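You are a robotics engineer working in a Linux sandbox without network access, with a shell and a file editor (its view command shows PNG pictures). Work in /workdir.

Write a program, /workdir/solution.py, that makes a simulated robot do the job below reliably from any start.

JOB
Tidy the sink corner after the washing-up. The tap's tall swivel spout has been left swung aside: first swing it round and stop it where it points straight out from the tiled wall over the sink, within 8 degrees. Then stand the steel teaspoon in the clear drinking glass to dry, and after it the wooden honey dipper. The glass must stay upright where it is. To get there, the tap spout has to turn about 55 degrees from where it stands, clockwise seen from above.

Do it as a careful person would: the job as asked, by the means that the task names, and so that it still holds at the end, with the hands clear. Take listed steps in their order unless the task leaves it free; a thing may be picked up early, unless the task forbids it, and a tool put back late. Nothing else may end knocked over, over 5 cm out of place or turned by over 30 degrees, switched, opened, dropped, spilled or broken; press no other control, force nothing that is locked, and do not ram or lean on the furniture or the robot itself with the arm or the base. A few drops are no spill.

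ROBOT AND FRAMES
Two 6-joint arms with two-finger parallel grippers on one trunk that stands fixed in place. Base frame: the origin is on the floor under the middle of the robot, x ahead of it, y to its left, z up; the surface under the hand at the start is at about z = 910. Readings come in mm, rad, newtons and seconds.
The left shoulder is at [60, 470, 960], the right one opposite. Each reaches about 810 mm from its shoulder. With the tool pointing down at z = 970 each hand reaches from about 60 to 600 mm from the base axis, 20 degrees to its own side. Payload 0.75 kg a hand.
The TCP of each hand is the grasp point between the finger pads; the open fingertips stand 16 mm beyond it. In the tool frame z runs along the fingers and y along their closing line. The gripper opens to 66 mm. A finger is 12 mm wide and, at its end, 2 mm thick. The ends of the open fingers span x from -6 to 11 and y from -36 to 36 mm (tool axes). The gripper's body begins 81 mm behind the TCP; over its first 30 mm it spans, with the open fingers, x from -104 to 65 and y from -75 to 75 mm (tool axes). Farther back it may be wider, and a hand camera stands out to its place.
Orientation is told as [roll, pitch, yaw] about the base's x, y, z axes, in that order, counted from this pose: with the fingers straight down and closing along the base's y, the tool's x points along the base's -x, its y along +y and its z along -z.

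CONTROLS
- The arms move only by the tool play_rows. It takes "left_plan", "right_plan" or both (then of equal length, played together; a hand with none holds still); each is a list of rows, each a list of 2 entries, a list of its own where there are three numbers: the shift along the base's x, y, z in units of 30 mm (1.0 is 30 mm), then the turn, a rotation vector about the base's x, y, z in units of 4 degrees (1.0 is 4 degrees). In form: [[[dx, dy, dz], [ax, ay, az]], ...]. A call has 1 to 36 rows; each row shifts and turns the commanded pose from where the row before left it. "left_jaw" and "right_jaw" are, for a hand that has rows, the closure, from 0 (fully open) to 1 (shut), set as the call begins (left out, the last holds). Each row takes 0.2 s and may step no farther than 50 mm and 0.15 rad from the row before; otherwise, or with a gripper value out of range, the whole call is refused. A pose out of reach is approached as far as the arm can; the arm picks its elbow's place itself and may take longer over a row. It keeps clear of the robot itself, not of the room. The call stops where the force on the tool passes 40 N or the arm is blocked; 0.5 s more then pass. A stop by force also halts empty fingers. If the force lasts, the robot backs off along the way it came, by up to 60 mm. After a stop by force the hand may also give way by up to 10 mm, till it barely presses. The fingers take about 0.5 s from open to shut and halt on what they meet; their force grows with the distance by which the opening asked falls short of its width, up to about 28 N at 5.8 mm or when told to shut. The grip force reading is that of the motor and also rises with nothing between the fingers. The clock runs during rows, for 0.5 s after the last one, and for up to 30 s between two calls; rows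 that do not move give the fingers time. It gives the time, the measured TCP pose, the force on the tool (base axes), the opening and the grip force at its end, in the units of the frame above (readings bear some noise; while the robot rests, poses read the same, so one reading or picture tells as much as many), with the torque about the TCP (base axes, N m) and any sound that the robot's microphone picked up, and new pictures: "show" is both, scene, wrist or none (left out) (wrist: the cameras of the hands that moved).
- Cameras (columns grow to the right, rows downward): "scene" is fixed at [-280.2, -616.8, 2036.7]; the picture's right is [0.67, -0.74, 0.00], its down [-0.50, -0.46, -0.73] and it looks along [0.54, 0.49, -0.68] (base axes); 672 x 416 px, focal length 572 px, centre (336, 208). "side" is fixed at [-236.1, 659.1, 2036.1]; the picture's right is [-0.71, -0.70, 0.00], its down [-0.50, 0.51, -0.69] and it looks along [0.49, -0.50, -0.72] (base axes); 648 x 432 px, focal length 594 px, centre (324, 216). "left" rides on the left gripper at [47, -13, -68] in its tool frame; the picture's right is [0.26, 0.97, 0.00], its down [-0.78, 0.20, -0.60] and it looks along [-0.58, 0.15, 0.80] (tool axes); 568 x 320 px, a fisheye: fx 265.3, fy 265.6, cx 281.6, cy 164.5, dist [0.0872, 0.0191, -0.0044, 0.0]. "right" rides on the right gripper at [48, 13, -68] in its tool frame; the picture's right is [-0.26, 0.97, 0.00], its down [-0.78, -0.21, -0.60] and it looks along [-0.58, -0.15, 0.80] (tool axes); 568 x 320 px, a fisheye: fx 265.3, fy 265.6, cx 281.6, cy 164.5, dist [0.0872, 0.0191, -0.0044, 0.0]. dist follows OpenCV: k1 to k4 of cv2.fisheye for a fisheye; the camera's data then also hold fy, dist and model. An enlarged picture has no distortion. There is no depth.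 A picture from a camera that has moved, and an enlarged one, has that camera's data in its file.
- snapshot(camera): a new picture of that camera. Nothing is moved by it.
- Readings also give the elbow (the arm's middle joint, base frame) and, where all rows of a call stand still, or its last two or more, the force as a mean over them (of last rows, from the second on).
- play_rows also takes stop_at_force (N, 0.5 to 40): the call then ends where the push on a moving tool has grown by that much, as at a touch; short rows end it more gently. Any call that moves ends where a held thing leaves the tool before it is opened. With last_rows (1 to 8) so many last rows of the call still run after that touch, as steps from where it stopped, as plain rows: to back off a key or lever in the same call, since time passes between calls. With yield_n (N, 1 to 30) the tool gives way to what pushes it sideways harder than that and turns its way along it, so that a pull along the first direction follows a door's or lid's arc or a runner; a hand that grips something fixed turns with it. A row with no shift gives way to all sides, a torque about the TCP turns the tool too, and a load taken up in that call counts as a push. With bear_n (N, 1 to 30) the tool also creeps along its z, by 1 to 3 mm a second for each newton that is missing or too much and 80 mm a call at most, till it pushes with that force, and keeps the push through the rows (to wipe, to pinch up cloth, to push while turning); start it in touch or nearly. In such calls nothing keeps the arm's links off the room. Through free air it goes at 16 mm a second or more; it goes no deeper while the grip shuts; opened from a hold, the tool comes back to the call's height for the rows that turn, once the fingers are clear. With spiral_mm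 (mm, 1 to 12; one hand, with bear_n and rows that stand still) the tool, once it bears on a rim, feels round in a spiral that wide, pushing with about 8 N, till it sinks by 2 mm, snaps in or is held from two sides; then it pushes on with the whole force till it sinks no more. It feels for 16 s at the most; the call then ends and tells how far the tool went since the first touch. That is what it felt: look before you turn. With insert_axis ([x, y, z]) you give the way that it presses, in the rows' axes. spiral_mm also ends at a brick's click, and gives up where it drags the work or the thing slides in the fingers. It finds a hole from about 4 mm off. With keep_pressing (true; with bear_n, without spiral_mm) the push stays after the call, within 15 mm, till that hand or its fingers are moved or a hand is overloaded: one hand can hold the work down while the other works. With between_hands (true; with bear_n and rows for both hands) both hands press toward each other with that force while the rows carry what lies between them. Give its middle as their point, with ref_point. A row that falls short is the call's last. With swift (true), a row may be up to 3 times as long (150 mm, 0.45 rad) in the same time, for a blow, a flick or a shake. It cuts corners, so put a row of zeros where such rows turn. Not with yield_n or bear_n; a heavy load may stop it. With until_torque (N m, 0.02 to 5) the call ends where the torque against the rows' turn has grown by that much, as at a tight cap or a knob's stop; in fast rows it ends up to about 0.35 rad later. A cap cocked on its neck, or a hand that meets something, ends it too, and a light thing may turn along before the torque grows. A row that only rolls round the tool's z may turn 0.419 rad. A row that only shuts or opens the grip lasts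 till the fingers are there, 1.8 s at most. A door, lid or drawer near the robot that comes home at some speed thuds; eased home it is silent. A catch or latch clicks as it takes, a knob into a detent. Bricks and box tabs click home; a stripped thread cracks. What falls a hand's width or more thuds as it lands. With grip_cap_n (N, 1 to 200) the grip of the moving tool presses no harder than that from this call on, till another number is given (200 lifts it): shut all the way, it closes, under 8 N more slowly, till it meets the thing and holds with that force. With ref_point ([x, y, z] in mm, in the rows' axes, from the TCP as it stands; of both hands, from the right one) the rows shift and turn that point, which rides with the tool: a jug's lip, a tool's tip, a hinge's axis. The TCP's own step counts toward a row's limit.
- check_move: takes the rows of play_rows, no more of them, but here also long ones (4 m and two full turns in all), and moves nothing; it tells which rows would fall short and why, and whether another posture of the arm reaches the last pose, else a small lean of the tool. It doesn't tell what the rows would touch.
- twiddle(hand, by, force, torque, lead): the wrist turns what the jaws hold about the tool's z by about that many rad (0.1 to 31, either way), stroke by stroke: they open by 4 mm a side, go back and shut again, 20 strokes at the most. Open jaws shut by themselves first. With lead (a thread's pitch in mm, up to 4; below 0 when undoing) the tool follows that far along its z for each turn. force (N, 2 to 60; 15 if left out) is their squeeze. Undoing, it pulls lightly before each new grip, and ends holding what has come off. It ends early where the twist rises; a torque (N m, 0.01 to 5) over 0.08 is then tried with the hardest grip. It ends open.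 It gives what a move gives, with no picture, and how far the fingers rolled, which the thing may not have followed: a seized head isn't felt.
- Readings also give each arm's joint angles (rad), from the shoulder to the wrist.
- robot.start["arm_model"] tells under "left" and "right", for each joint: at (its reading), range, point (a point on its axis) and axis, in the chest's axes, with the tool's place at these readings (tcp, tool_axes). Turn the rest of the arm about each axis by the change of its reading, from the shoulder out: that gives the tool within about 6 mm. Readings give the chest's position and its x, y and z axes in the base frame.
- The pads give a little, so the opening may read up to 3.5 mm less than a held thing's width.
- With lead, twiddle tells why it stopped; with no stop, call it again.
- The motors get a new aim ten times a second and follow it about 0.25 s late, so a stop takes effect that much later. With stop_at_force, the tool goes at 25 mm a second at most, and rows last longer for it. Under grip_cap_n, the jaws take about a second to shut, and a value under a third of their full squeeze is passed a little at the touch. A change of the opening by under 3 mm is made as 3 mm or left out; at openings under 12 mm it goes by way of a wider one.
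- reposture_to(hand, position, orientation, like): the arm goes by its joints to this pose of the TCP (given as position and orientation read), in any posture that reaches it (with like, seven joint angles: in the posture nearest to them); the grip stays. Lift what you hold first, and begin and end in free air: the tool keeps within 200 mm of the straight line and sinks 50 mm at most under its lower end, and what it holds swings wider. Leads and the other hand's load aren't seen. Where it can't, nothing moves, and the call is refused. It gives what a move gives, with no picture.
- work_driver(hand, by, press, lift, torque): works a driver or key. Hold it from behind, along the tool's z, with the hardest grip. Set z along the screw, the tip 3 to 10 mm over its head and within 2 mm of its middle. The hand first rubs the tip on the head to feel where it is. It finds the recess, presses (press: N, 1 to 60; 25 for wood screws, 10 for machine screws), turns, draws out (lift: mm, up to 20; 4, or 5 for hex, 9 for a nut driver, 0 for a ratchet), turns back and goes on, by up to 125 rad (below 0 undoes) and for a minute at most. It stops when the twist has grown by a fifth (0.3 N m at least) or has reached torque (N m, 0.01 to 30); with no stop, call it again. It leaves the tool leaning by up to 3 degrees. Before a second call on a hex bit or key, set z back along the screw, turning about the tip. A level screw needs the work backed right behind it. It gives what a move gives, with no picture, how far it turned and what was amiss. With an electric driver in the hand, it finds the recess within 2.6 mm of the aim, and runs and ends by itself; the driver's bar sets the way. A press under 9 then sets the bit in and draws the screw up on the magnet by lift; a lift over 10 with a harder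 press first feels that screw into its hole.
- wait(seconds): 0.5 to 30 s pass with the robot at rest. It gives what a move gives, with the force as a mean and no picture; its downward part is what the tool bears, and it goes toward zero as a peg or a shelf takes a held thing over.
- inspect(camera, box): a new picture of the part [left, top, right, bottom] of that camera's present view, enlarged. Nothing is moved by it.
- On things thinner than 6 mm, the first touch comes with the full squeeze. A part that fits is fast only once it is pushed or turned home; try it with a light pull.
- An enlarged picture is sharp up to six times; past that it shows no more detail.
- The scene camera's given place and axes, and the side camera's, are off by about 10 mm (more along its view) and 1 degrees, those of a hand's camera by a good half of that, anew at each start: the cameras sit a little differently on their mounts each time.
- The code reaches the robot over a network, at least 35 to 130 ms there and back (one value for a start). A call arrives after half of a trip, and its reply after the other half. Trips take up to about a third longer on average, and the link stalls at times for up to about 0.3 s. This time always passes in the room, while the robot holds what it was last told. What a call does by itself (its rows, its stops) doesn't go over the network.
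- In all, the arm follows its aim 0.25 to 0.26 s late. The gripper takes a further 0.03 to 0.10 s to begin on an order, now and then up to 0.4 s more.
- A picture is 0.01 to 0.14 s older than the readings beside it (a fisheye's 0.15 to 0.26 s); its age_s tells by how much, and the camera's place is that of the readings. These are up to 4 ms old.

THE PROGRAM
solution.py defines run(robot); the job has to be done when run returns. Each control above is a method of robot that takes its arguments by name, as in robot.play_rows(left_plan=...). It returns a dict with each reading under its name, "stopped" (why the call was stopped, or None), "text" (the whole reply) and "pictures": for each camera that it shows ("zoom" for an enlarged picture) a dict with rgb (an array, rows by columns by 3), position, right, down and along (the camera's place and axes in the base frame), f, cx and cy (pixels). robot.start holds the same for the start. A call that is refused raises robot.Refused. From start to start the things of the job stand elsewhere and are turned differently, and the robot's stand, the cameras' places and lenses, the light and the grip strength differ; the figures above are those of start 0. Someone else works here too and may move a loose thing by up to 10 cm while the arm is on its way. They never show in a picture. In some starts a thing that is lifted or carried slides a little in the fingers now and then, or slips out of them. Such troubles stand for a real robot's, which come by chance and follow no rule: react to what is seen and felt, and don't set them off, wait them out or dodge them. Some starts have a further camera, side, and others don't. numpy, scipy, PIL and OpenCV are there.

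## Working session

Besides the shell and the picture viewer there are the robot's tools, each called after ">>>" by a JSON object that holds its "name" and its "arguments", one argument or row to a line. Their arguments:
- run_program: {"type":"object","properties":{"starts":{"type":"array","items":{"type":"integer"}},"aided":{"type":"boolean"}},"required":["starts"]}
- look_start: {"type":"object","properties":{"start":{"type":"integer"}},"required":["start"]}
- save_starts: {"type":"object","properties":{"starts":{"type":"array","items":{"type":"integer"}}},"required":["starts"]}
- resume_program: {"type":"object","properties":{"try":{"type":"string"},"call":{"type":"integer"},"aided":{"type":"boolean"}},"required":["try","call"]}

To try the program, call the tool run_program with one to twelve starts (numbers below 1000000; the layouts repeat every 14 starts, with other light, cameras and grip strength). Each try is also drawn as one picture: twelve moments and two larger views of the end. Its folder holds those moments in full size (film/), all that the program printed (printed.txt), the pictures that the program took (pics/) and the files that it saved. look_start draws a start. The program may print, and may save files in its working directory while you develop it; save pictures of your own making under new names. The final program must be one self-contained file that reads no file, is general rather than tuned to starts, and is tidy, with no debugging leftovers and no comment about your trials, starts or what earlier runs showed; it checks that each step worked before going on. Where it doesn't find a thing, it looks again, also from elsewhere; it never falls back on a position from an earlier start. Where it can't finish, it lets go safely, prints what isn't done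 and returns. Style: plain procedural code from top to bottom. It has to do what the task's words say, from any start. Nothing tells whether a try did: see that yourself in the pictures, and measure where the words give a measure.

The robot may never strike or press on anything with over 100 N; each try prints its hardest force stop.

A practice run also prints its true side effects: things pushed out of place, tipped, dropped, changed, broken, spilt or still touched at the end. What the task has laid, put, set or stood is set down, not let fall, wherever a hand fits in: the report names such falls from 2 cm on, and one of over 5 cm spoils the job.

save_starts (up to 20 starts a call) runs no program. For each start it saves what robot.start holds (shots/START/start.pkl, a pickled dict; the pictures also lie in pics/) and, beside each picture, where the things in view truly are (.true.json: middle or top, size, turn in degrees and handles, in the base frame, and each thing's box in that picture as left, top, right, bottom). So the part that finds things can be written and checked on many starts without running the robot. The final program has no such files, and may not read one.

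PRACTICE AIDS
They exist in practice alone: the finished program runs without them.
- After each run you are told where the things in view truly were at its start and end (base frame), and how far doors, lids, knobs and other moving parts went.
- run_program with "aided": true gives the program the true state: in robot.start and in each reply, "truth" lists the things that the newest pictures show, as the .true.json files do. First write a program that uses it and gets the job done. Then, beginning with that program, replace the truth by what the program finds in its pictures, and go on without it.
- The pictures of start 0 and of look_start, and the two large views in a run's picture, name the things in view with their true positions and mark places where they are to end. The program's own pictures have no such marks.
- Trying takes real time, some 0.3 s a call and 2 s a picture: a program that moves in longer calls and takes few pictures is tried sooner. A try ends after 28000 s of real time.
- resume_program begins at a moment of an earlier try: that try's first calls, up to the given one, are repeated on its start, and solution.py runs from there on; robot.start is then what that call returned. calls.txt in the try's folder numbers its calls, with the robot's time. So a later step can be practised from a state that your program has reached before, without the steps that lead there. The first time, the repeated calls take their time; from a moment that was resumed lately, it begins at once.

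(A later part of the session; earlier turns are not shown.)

View /workdir/runs/031_start1035/film.png

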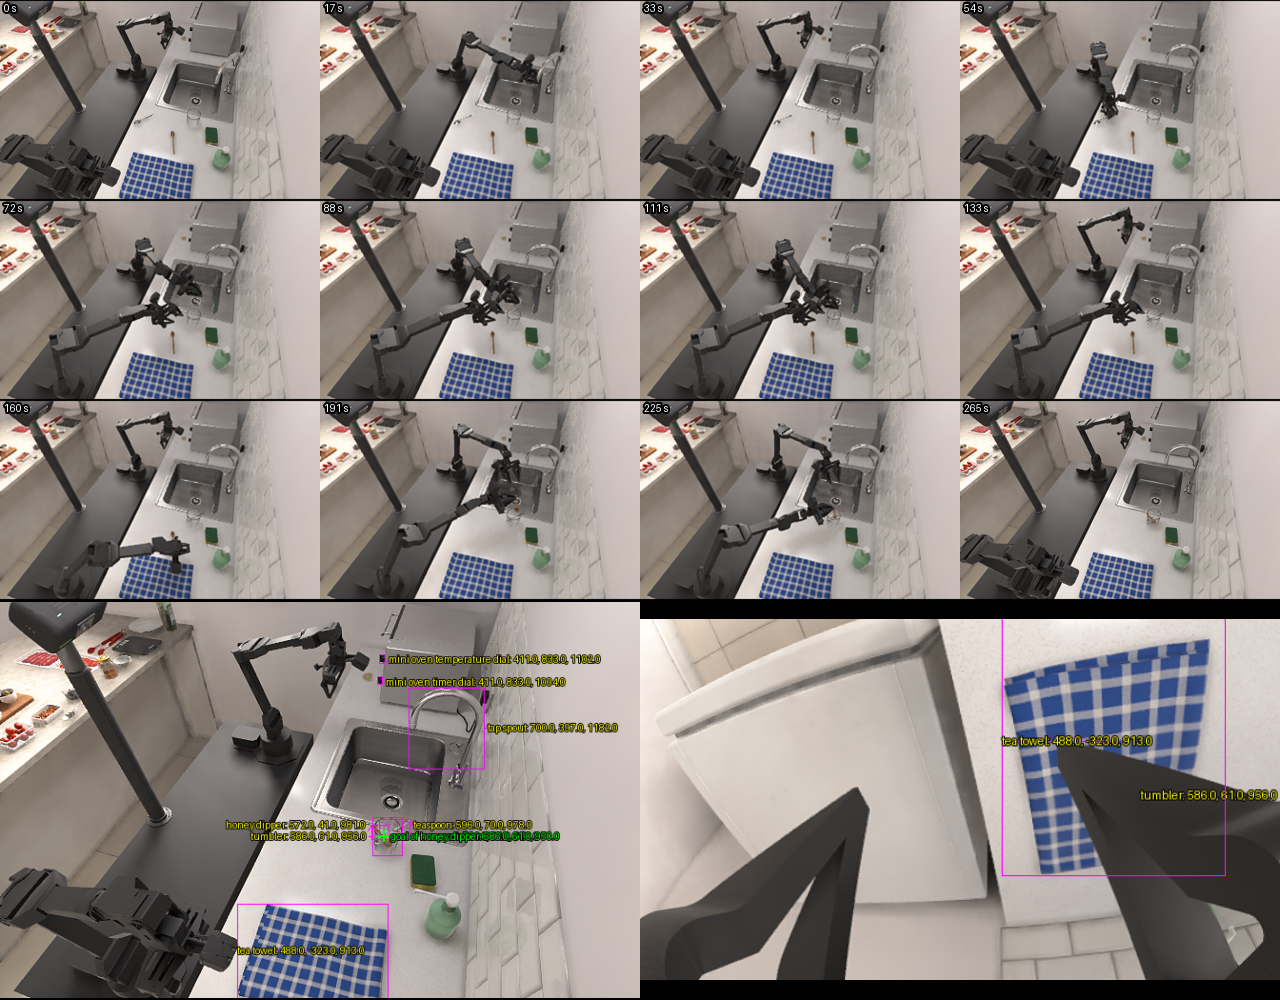

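View /tmp/end_montage_0.png

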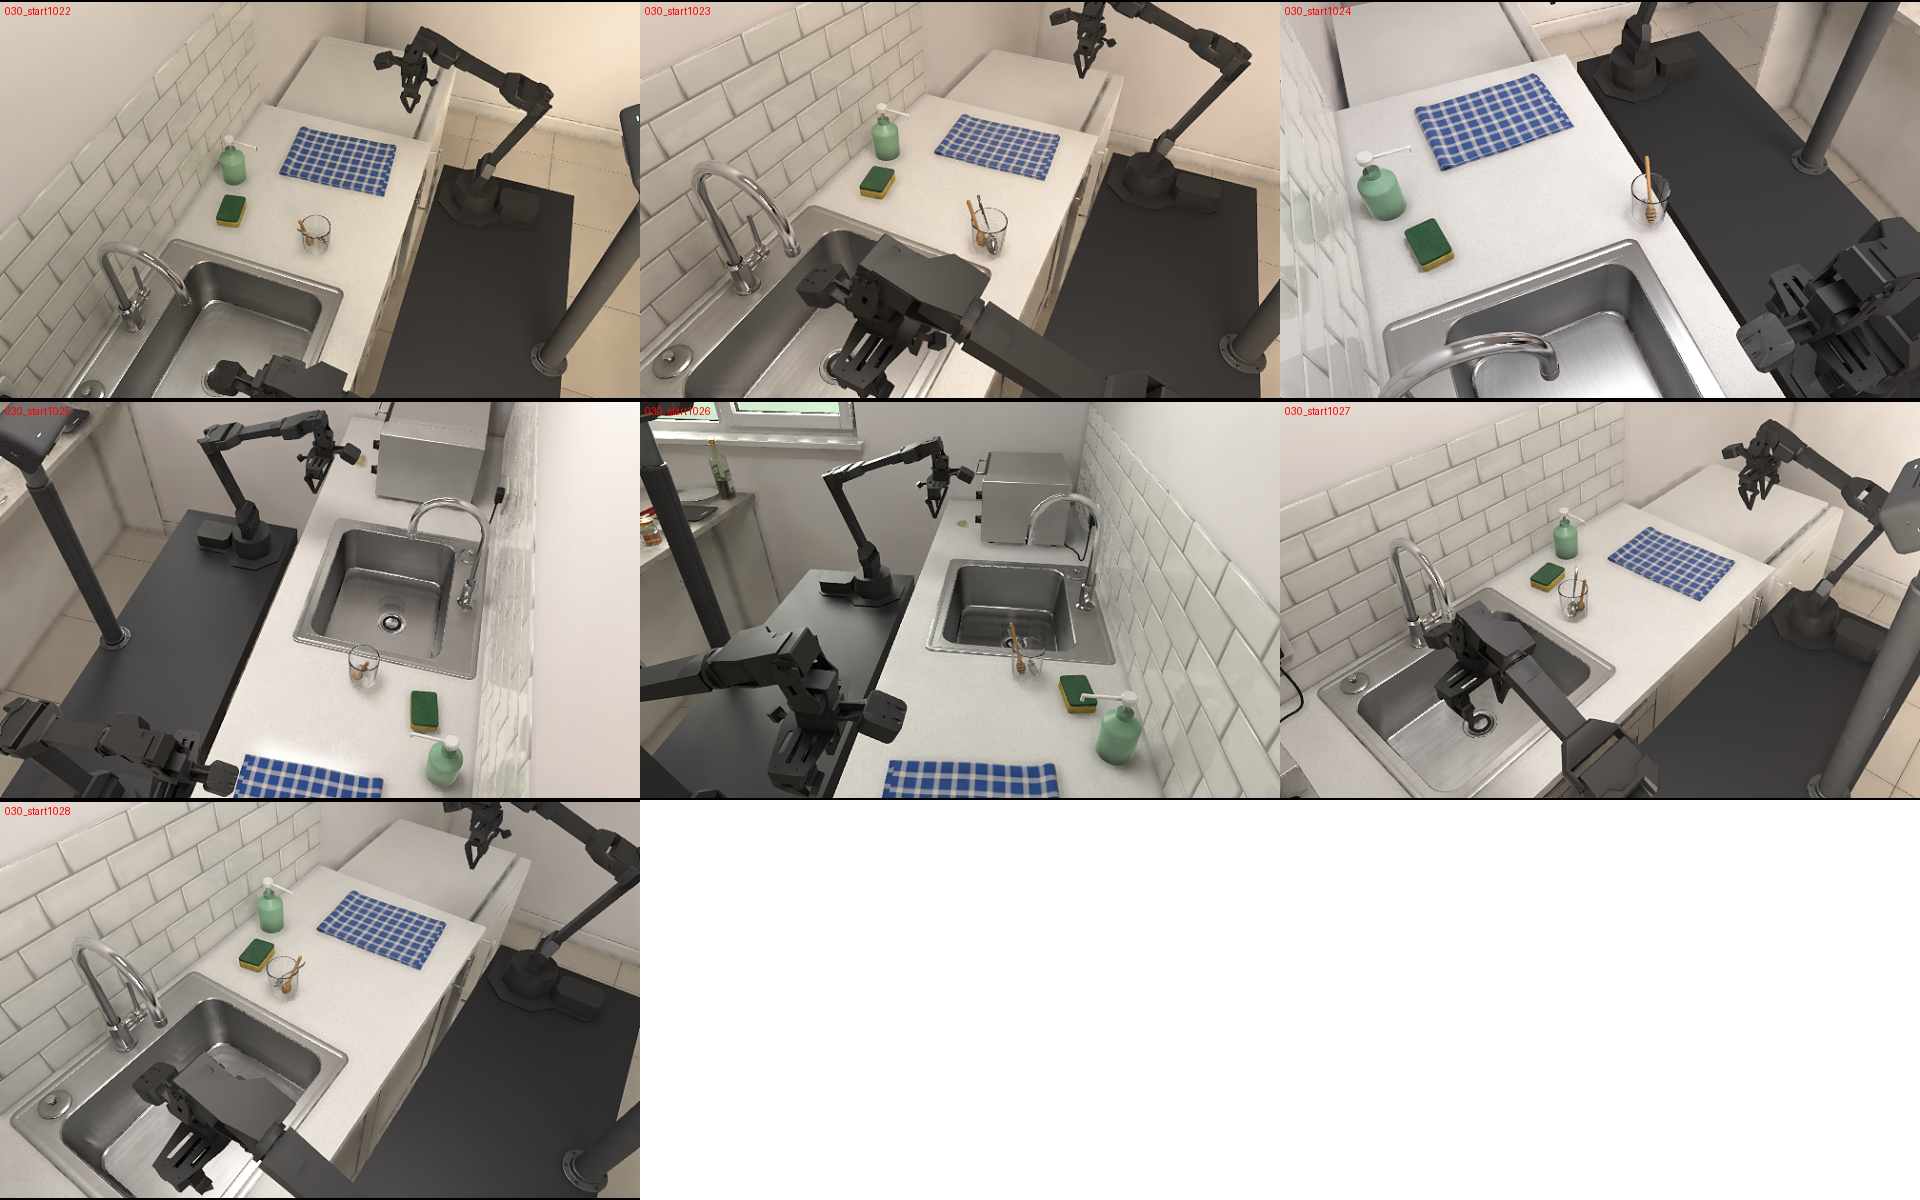

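View /tmp/end_montage_1.png

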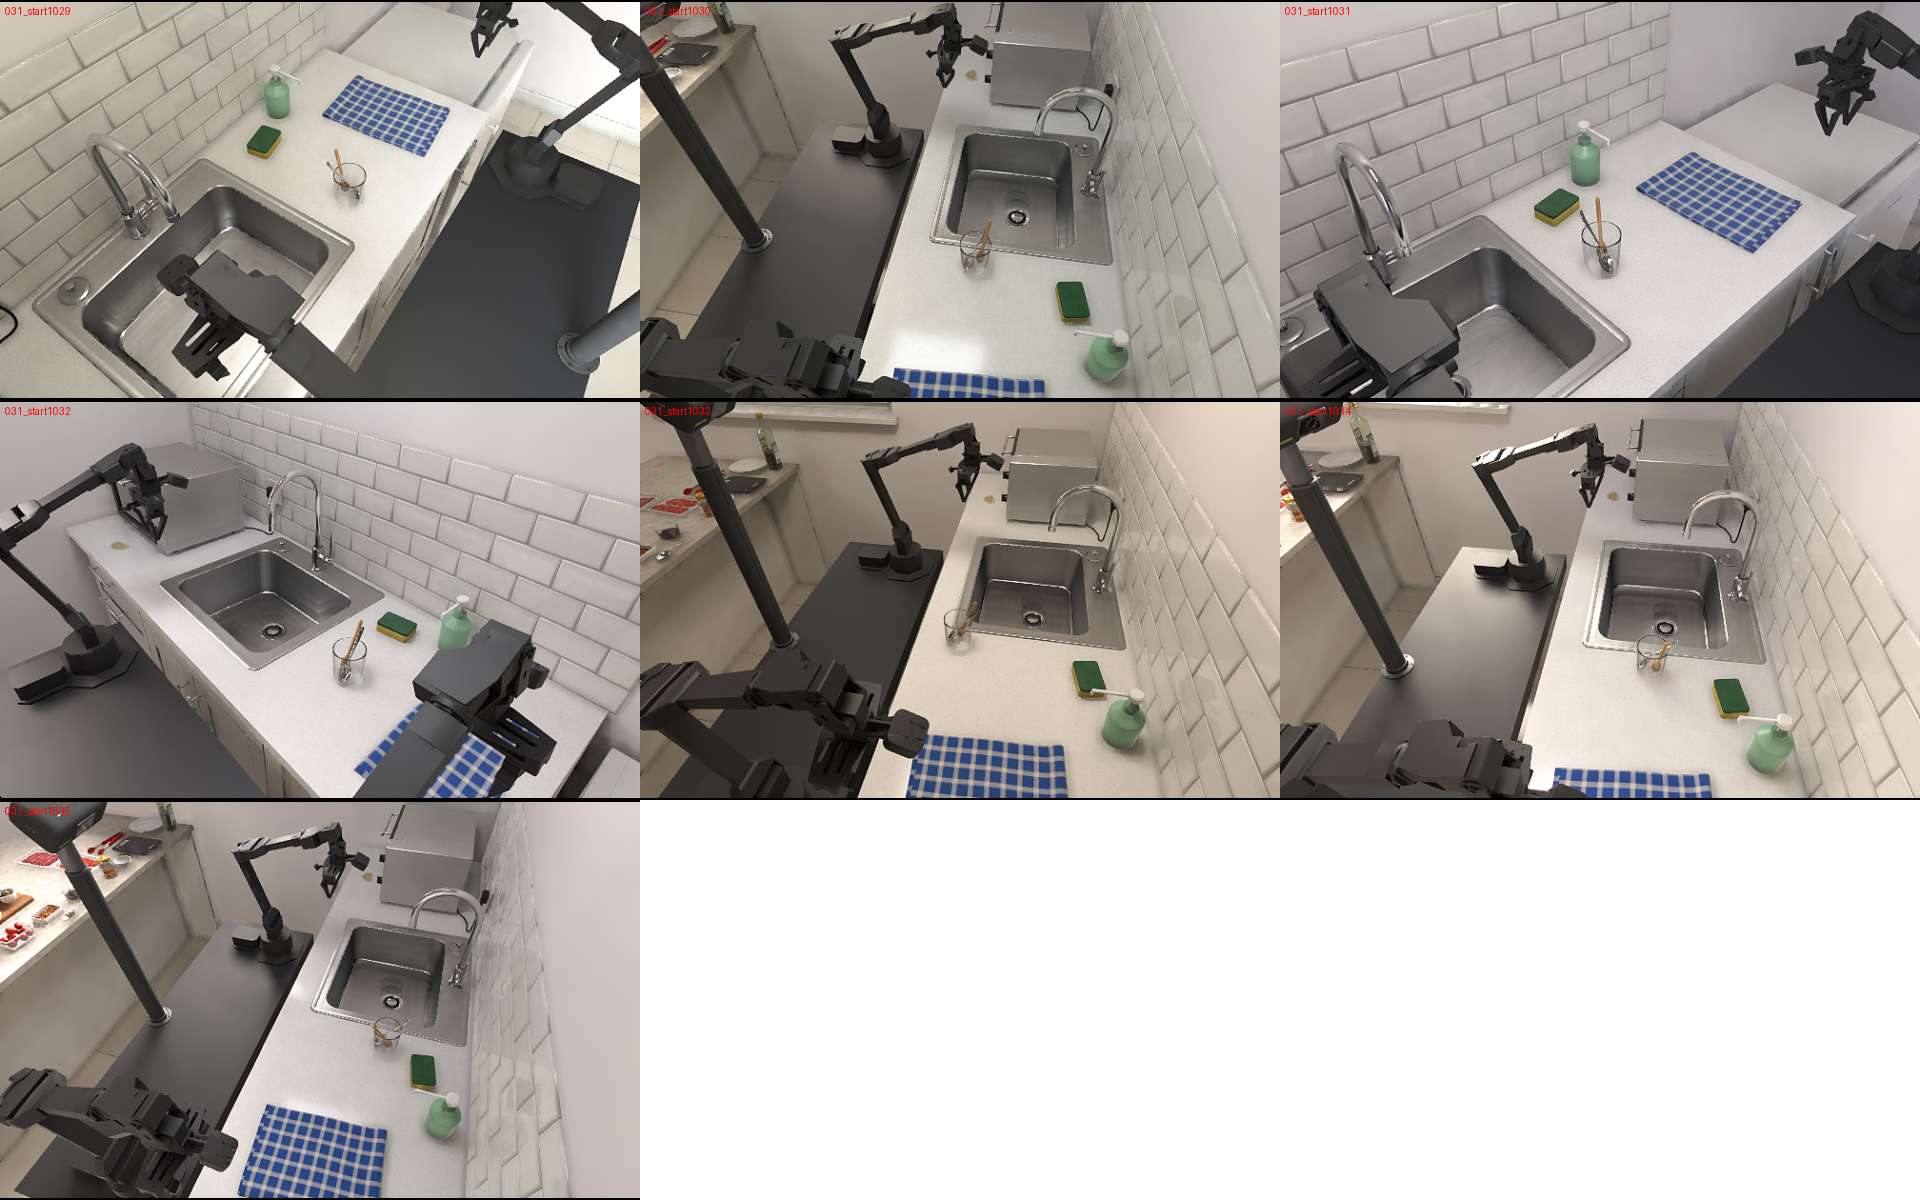

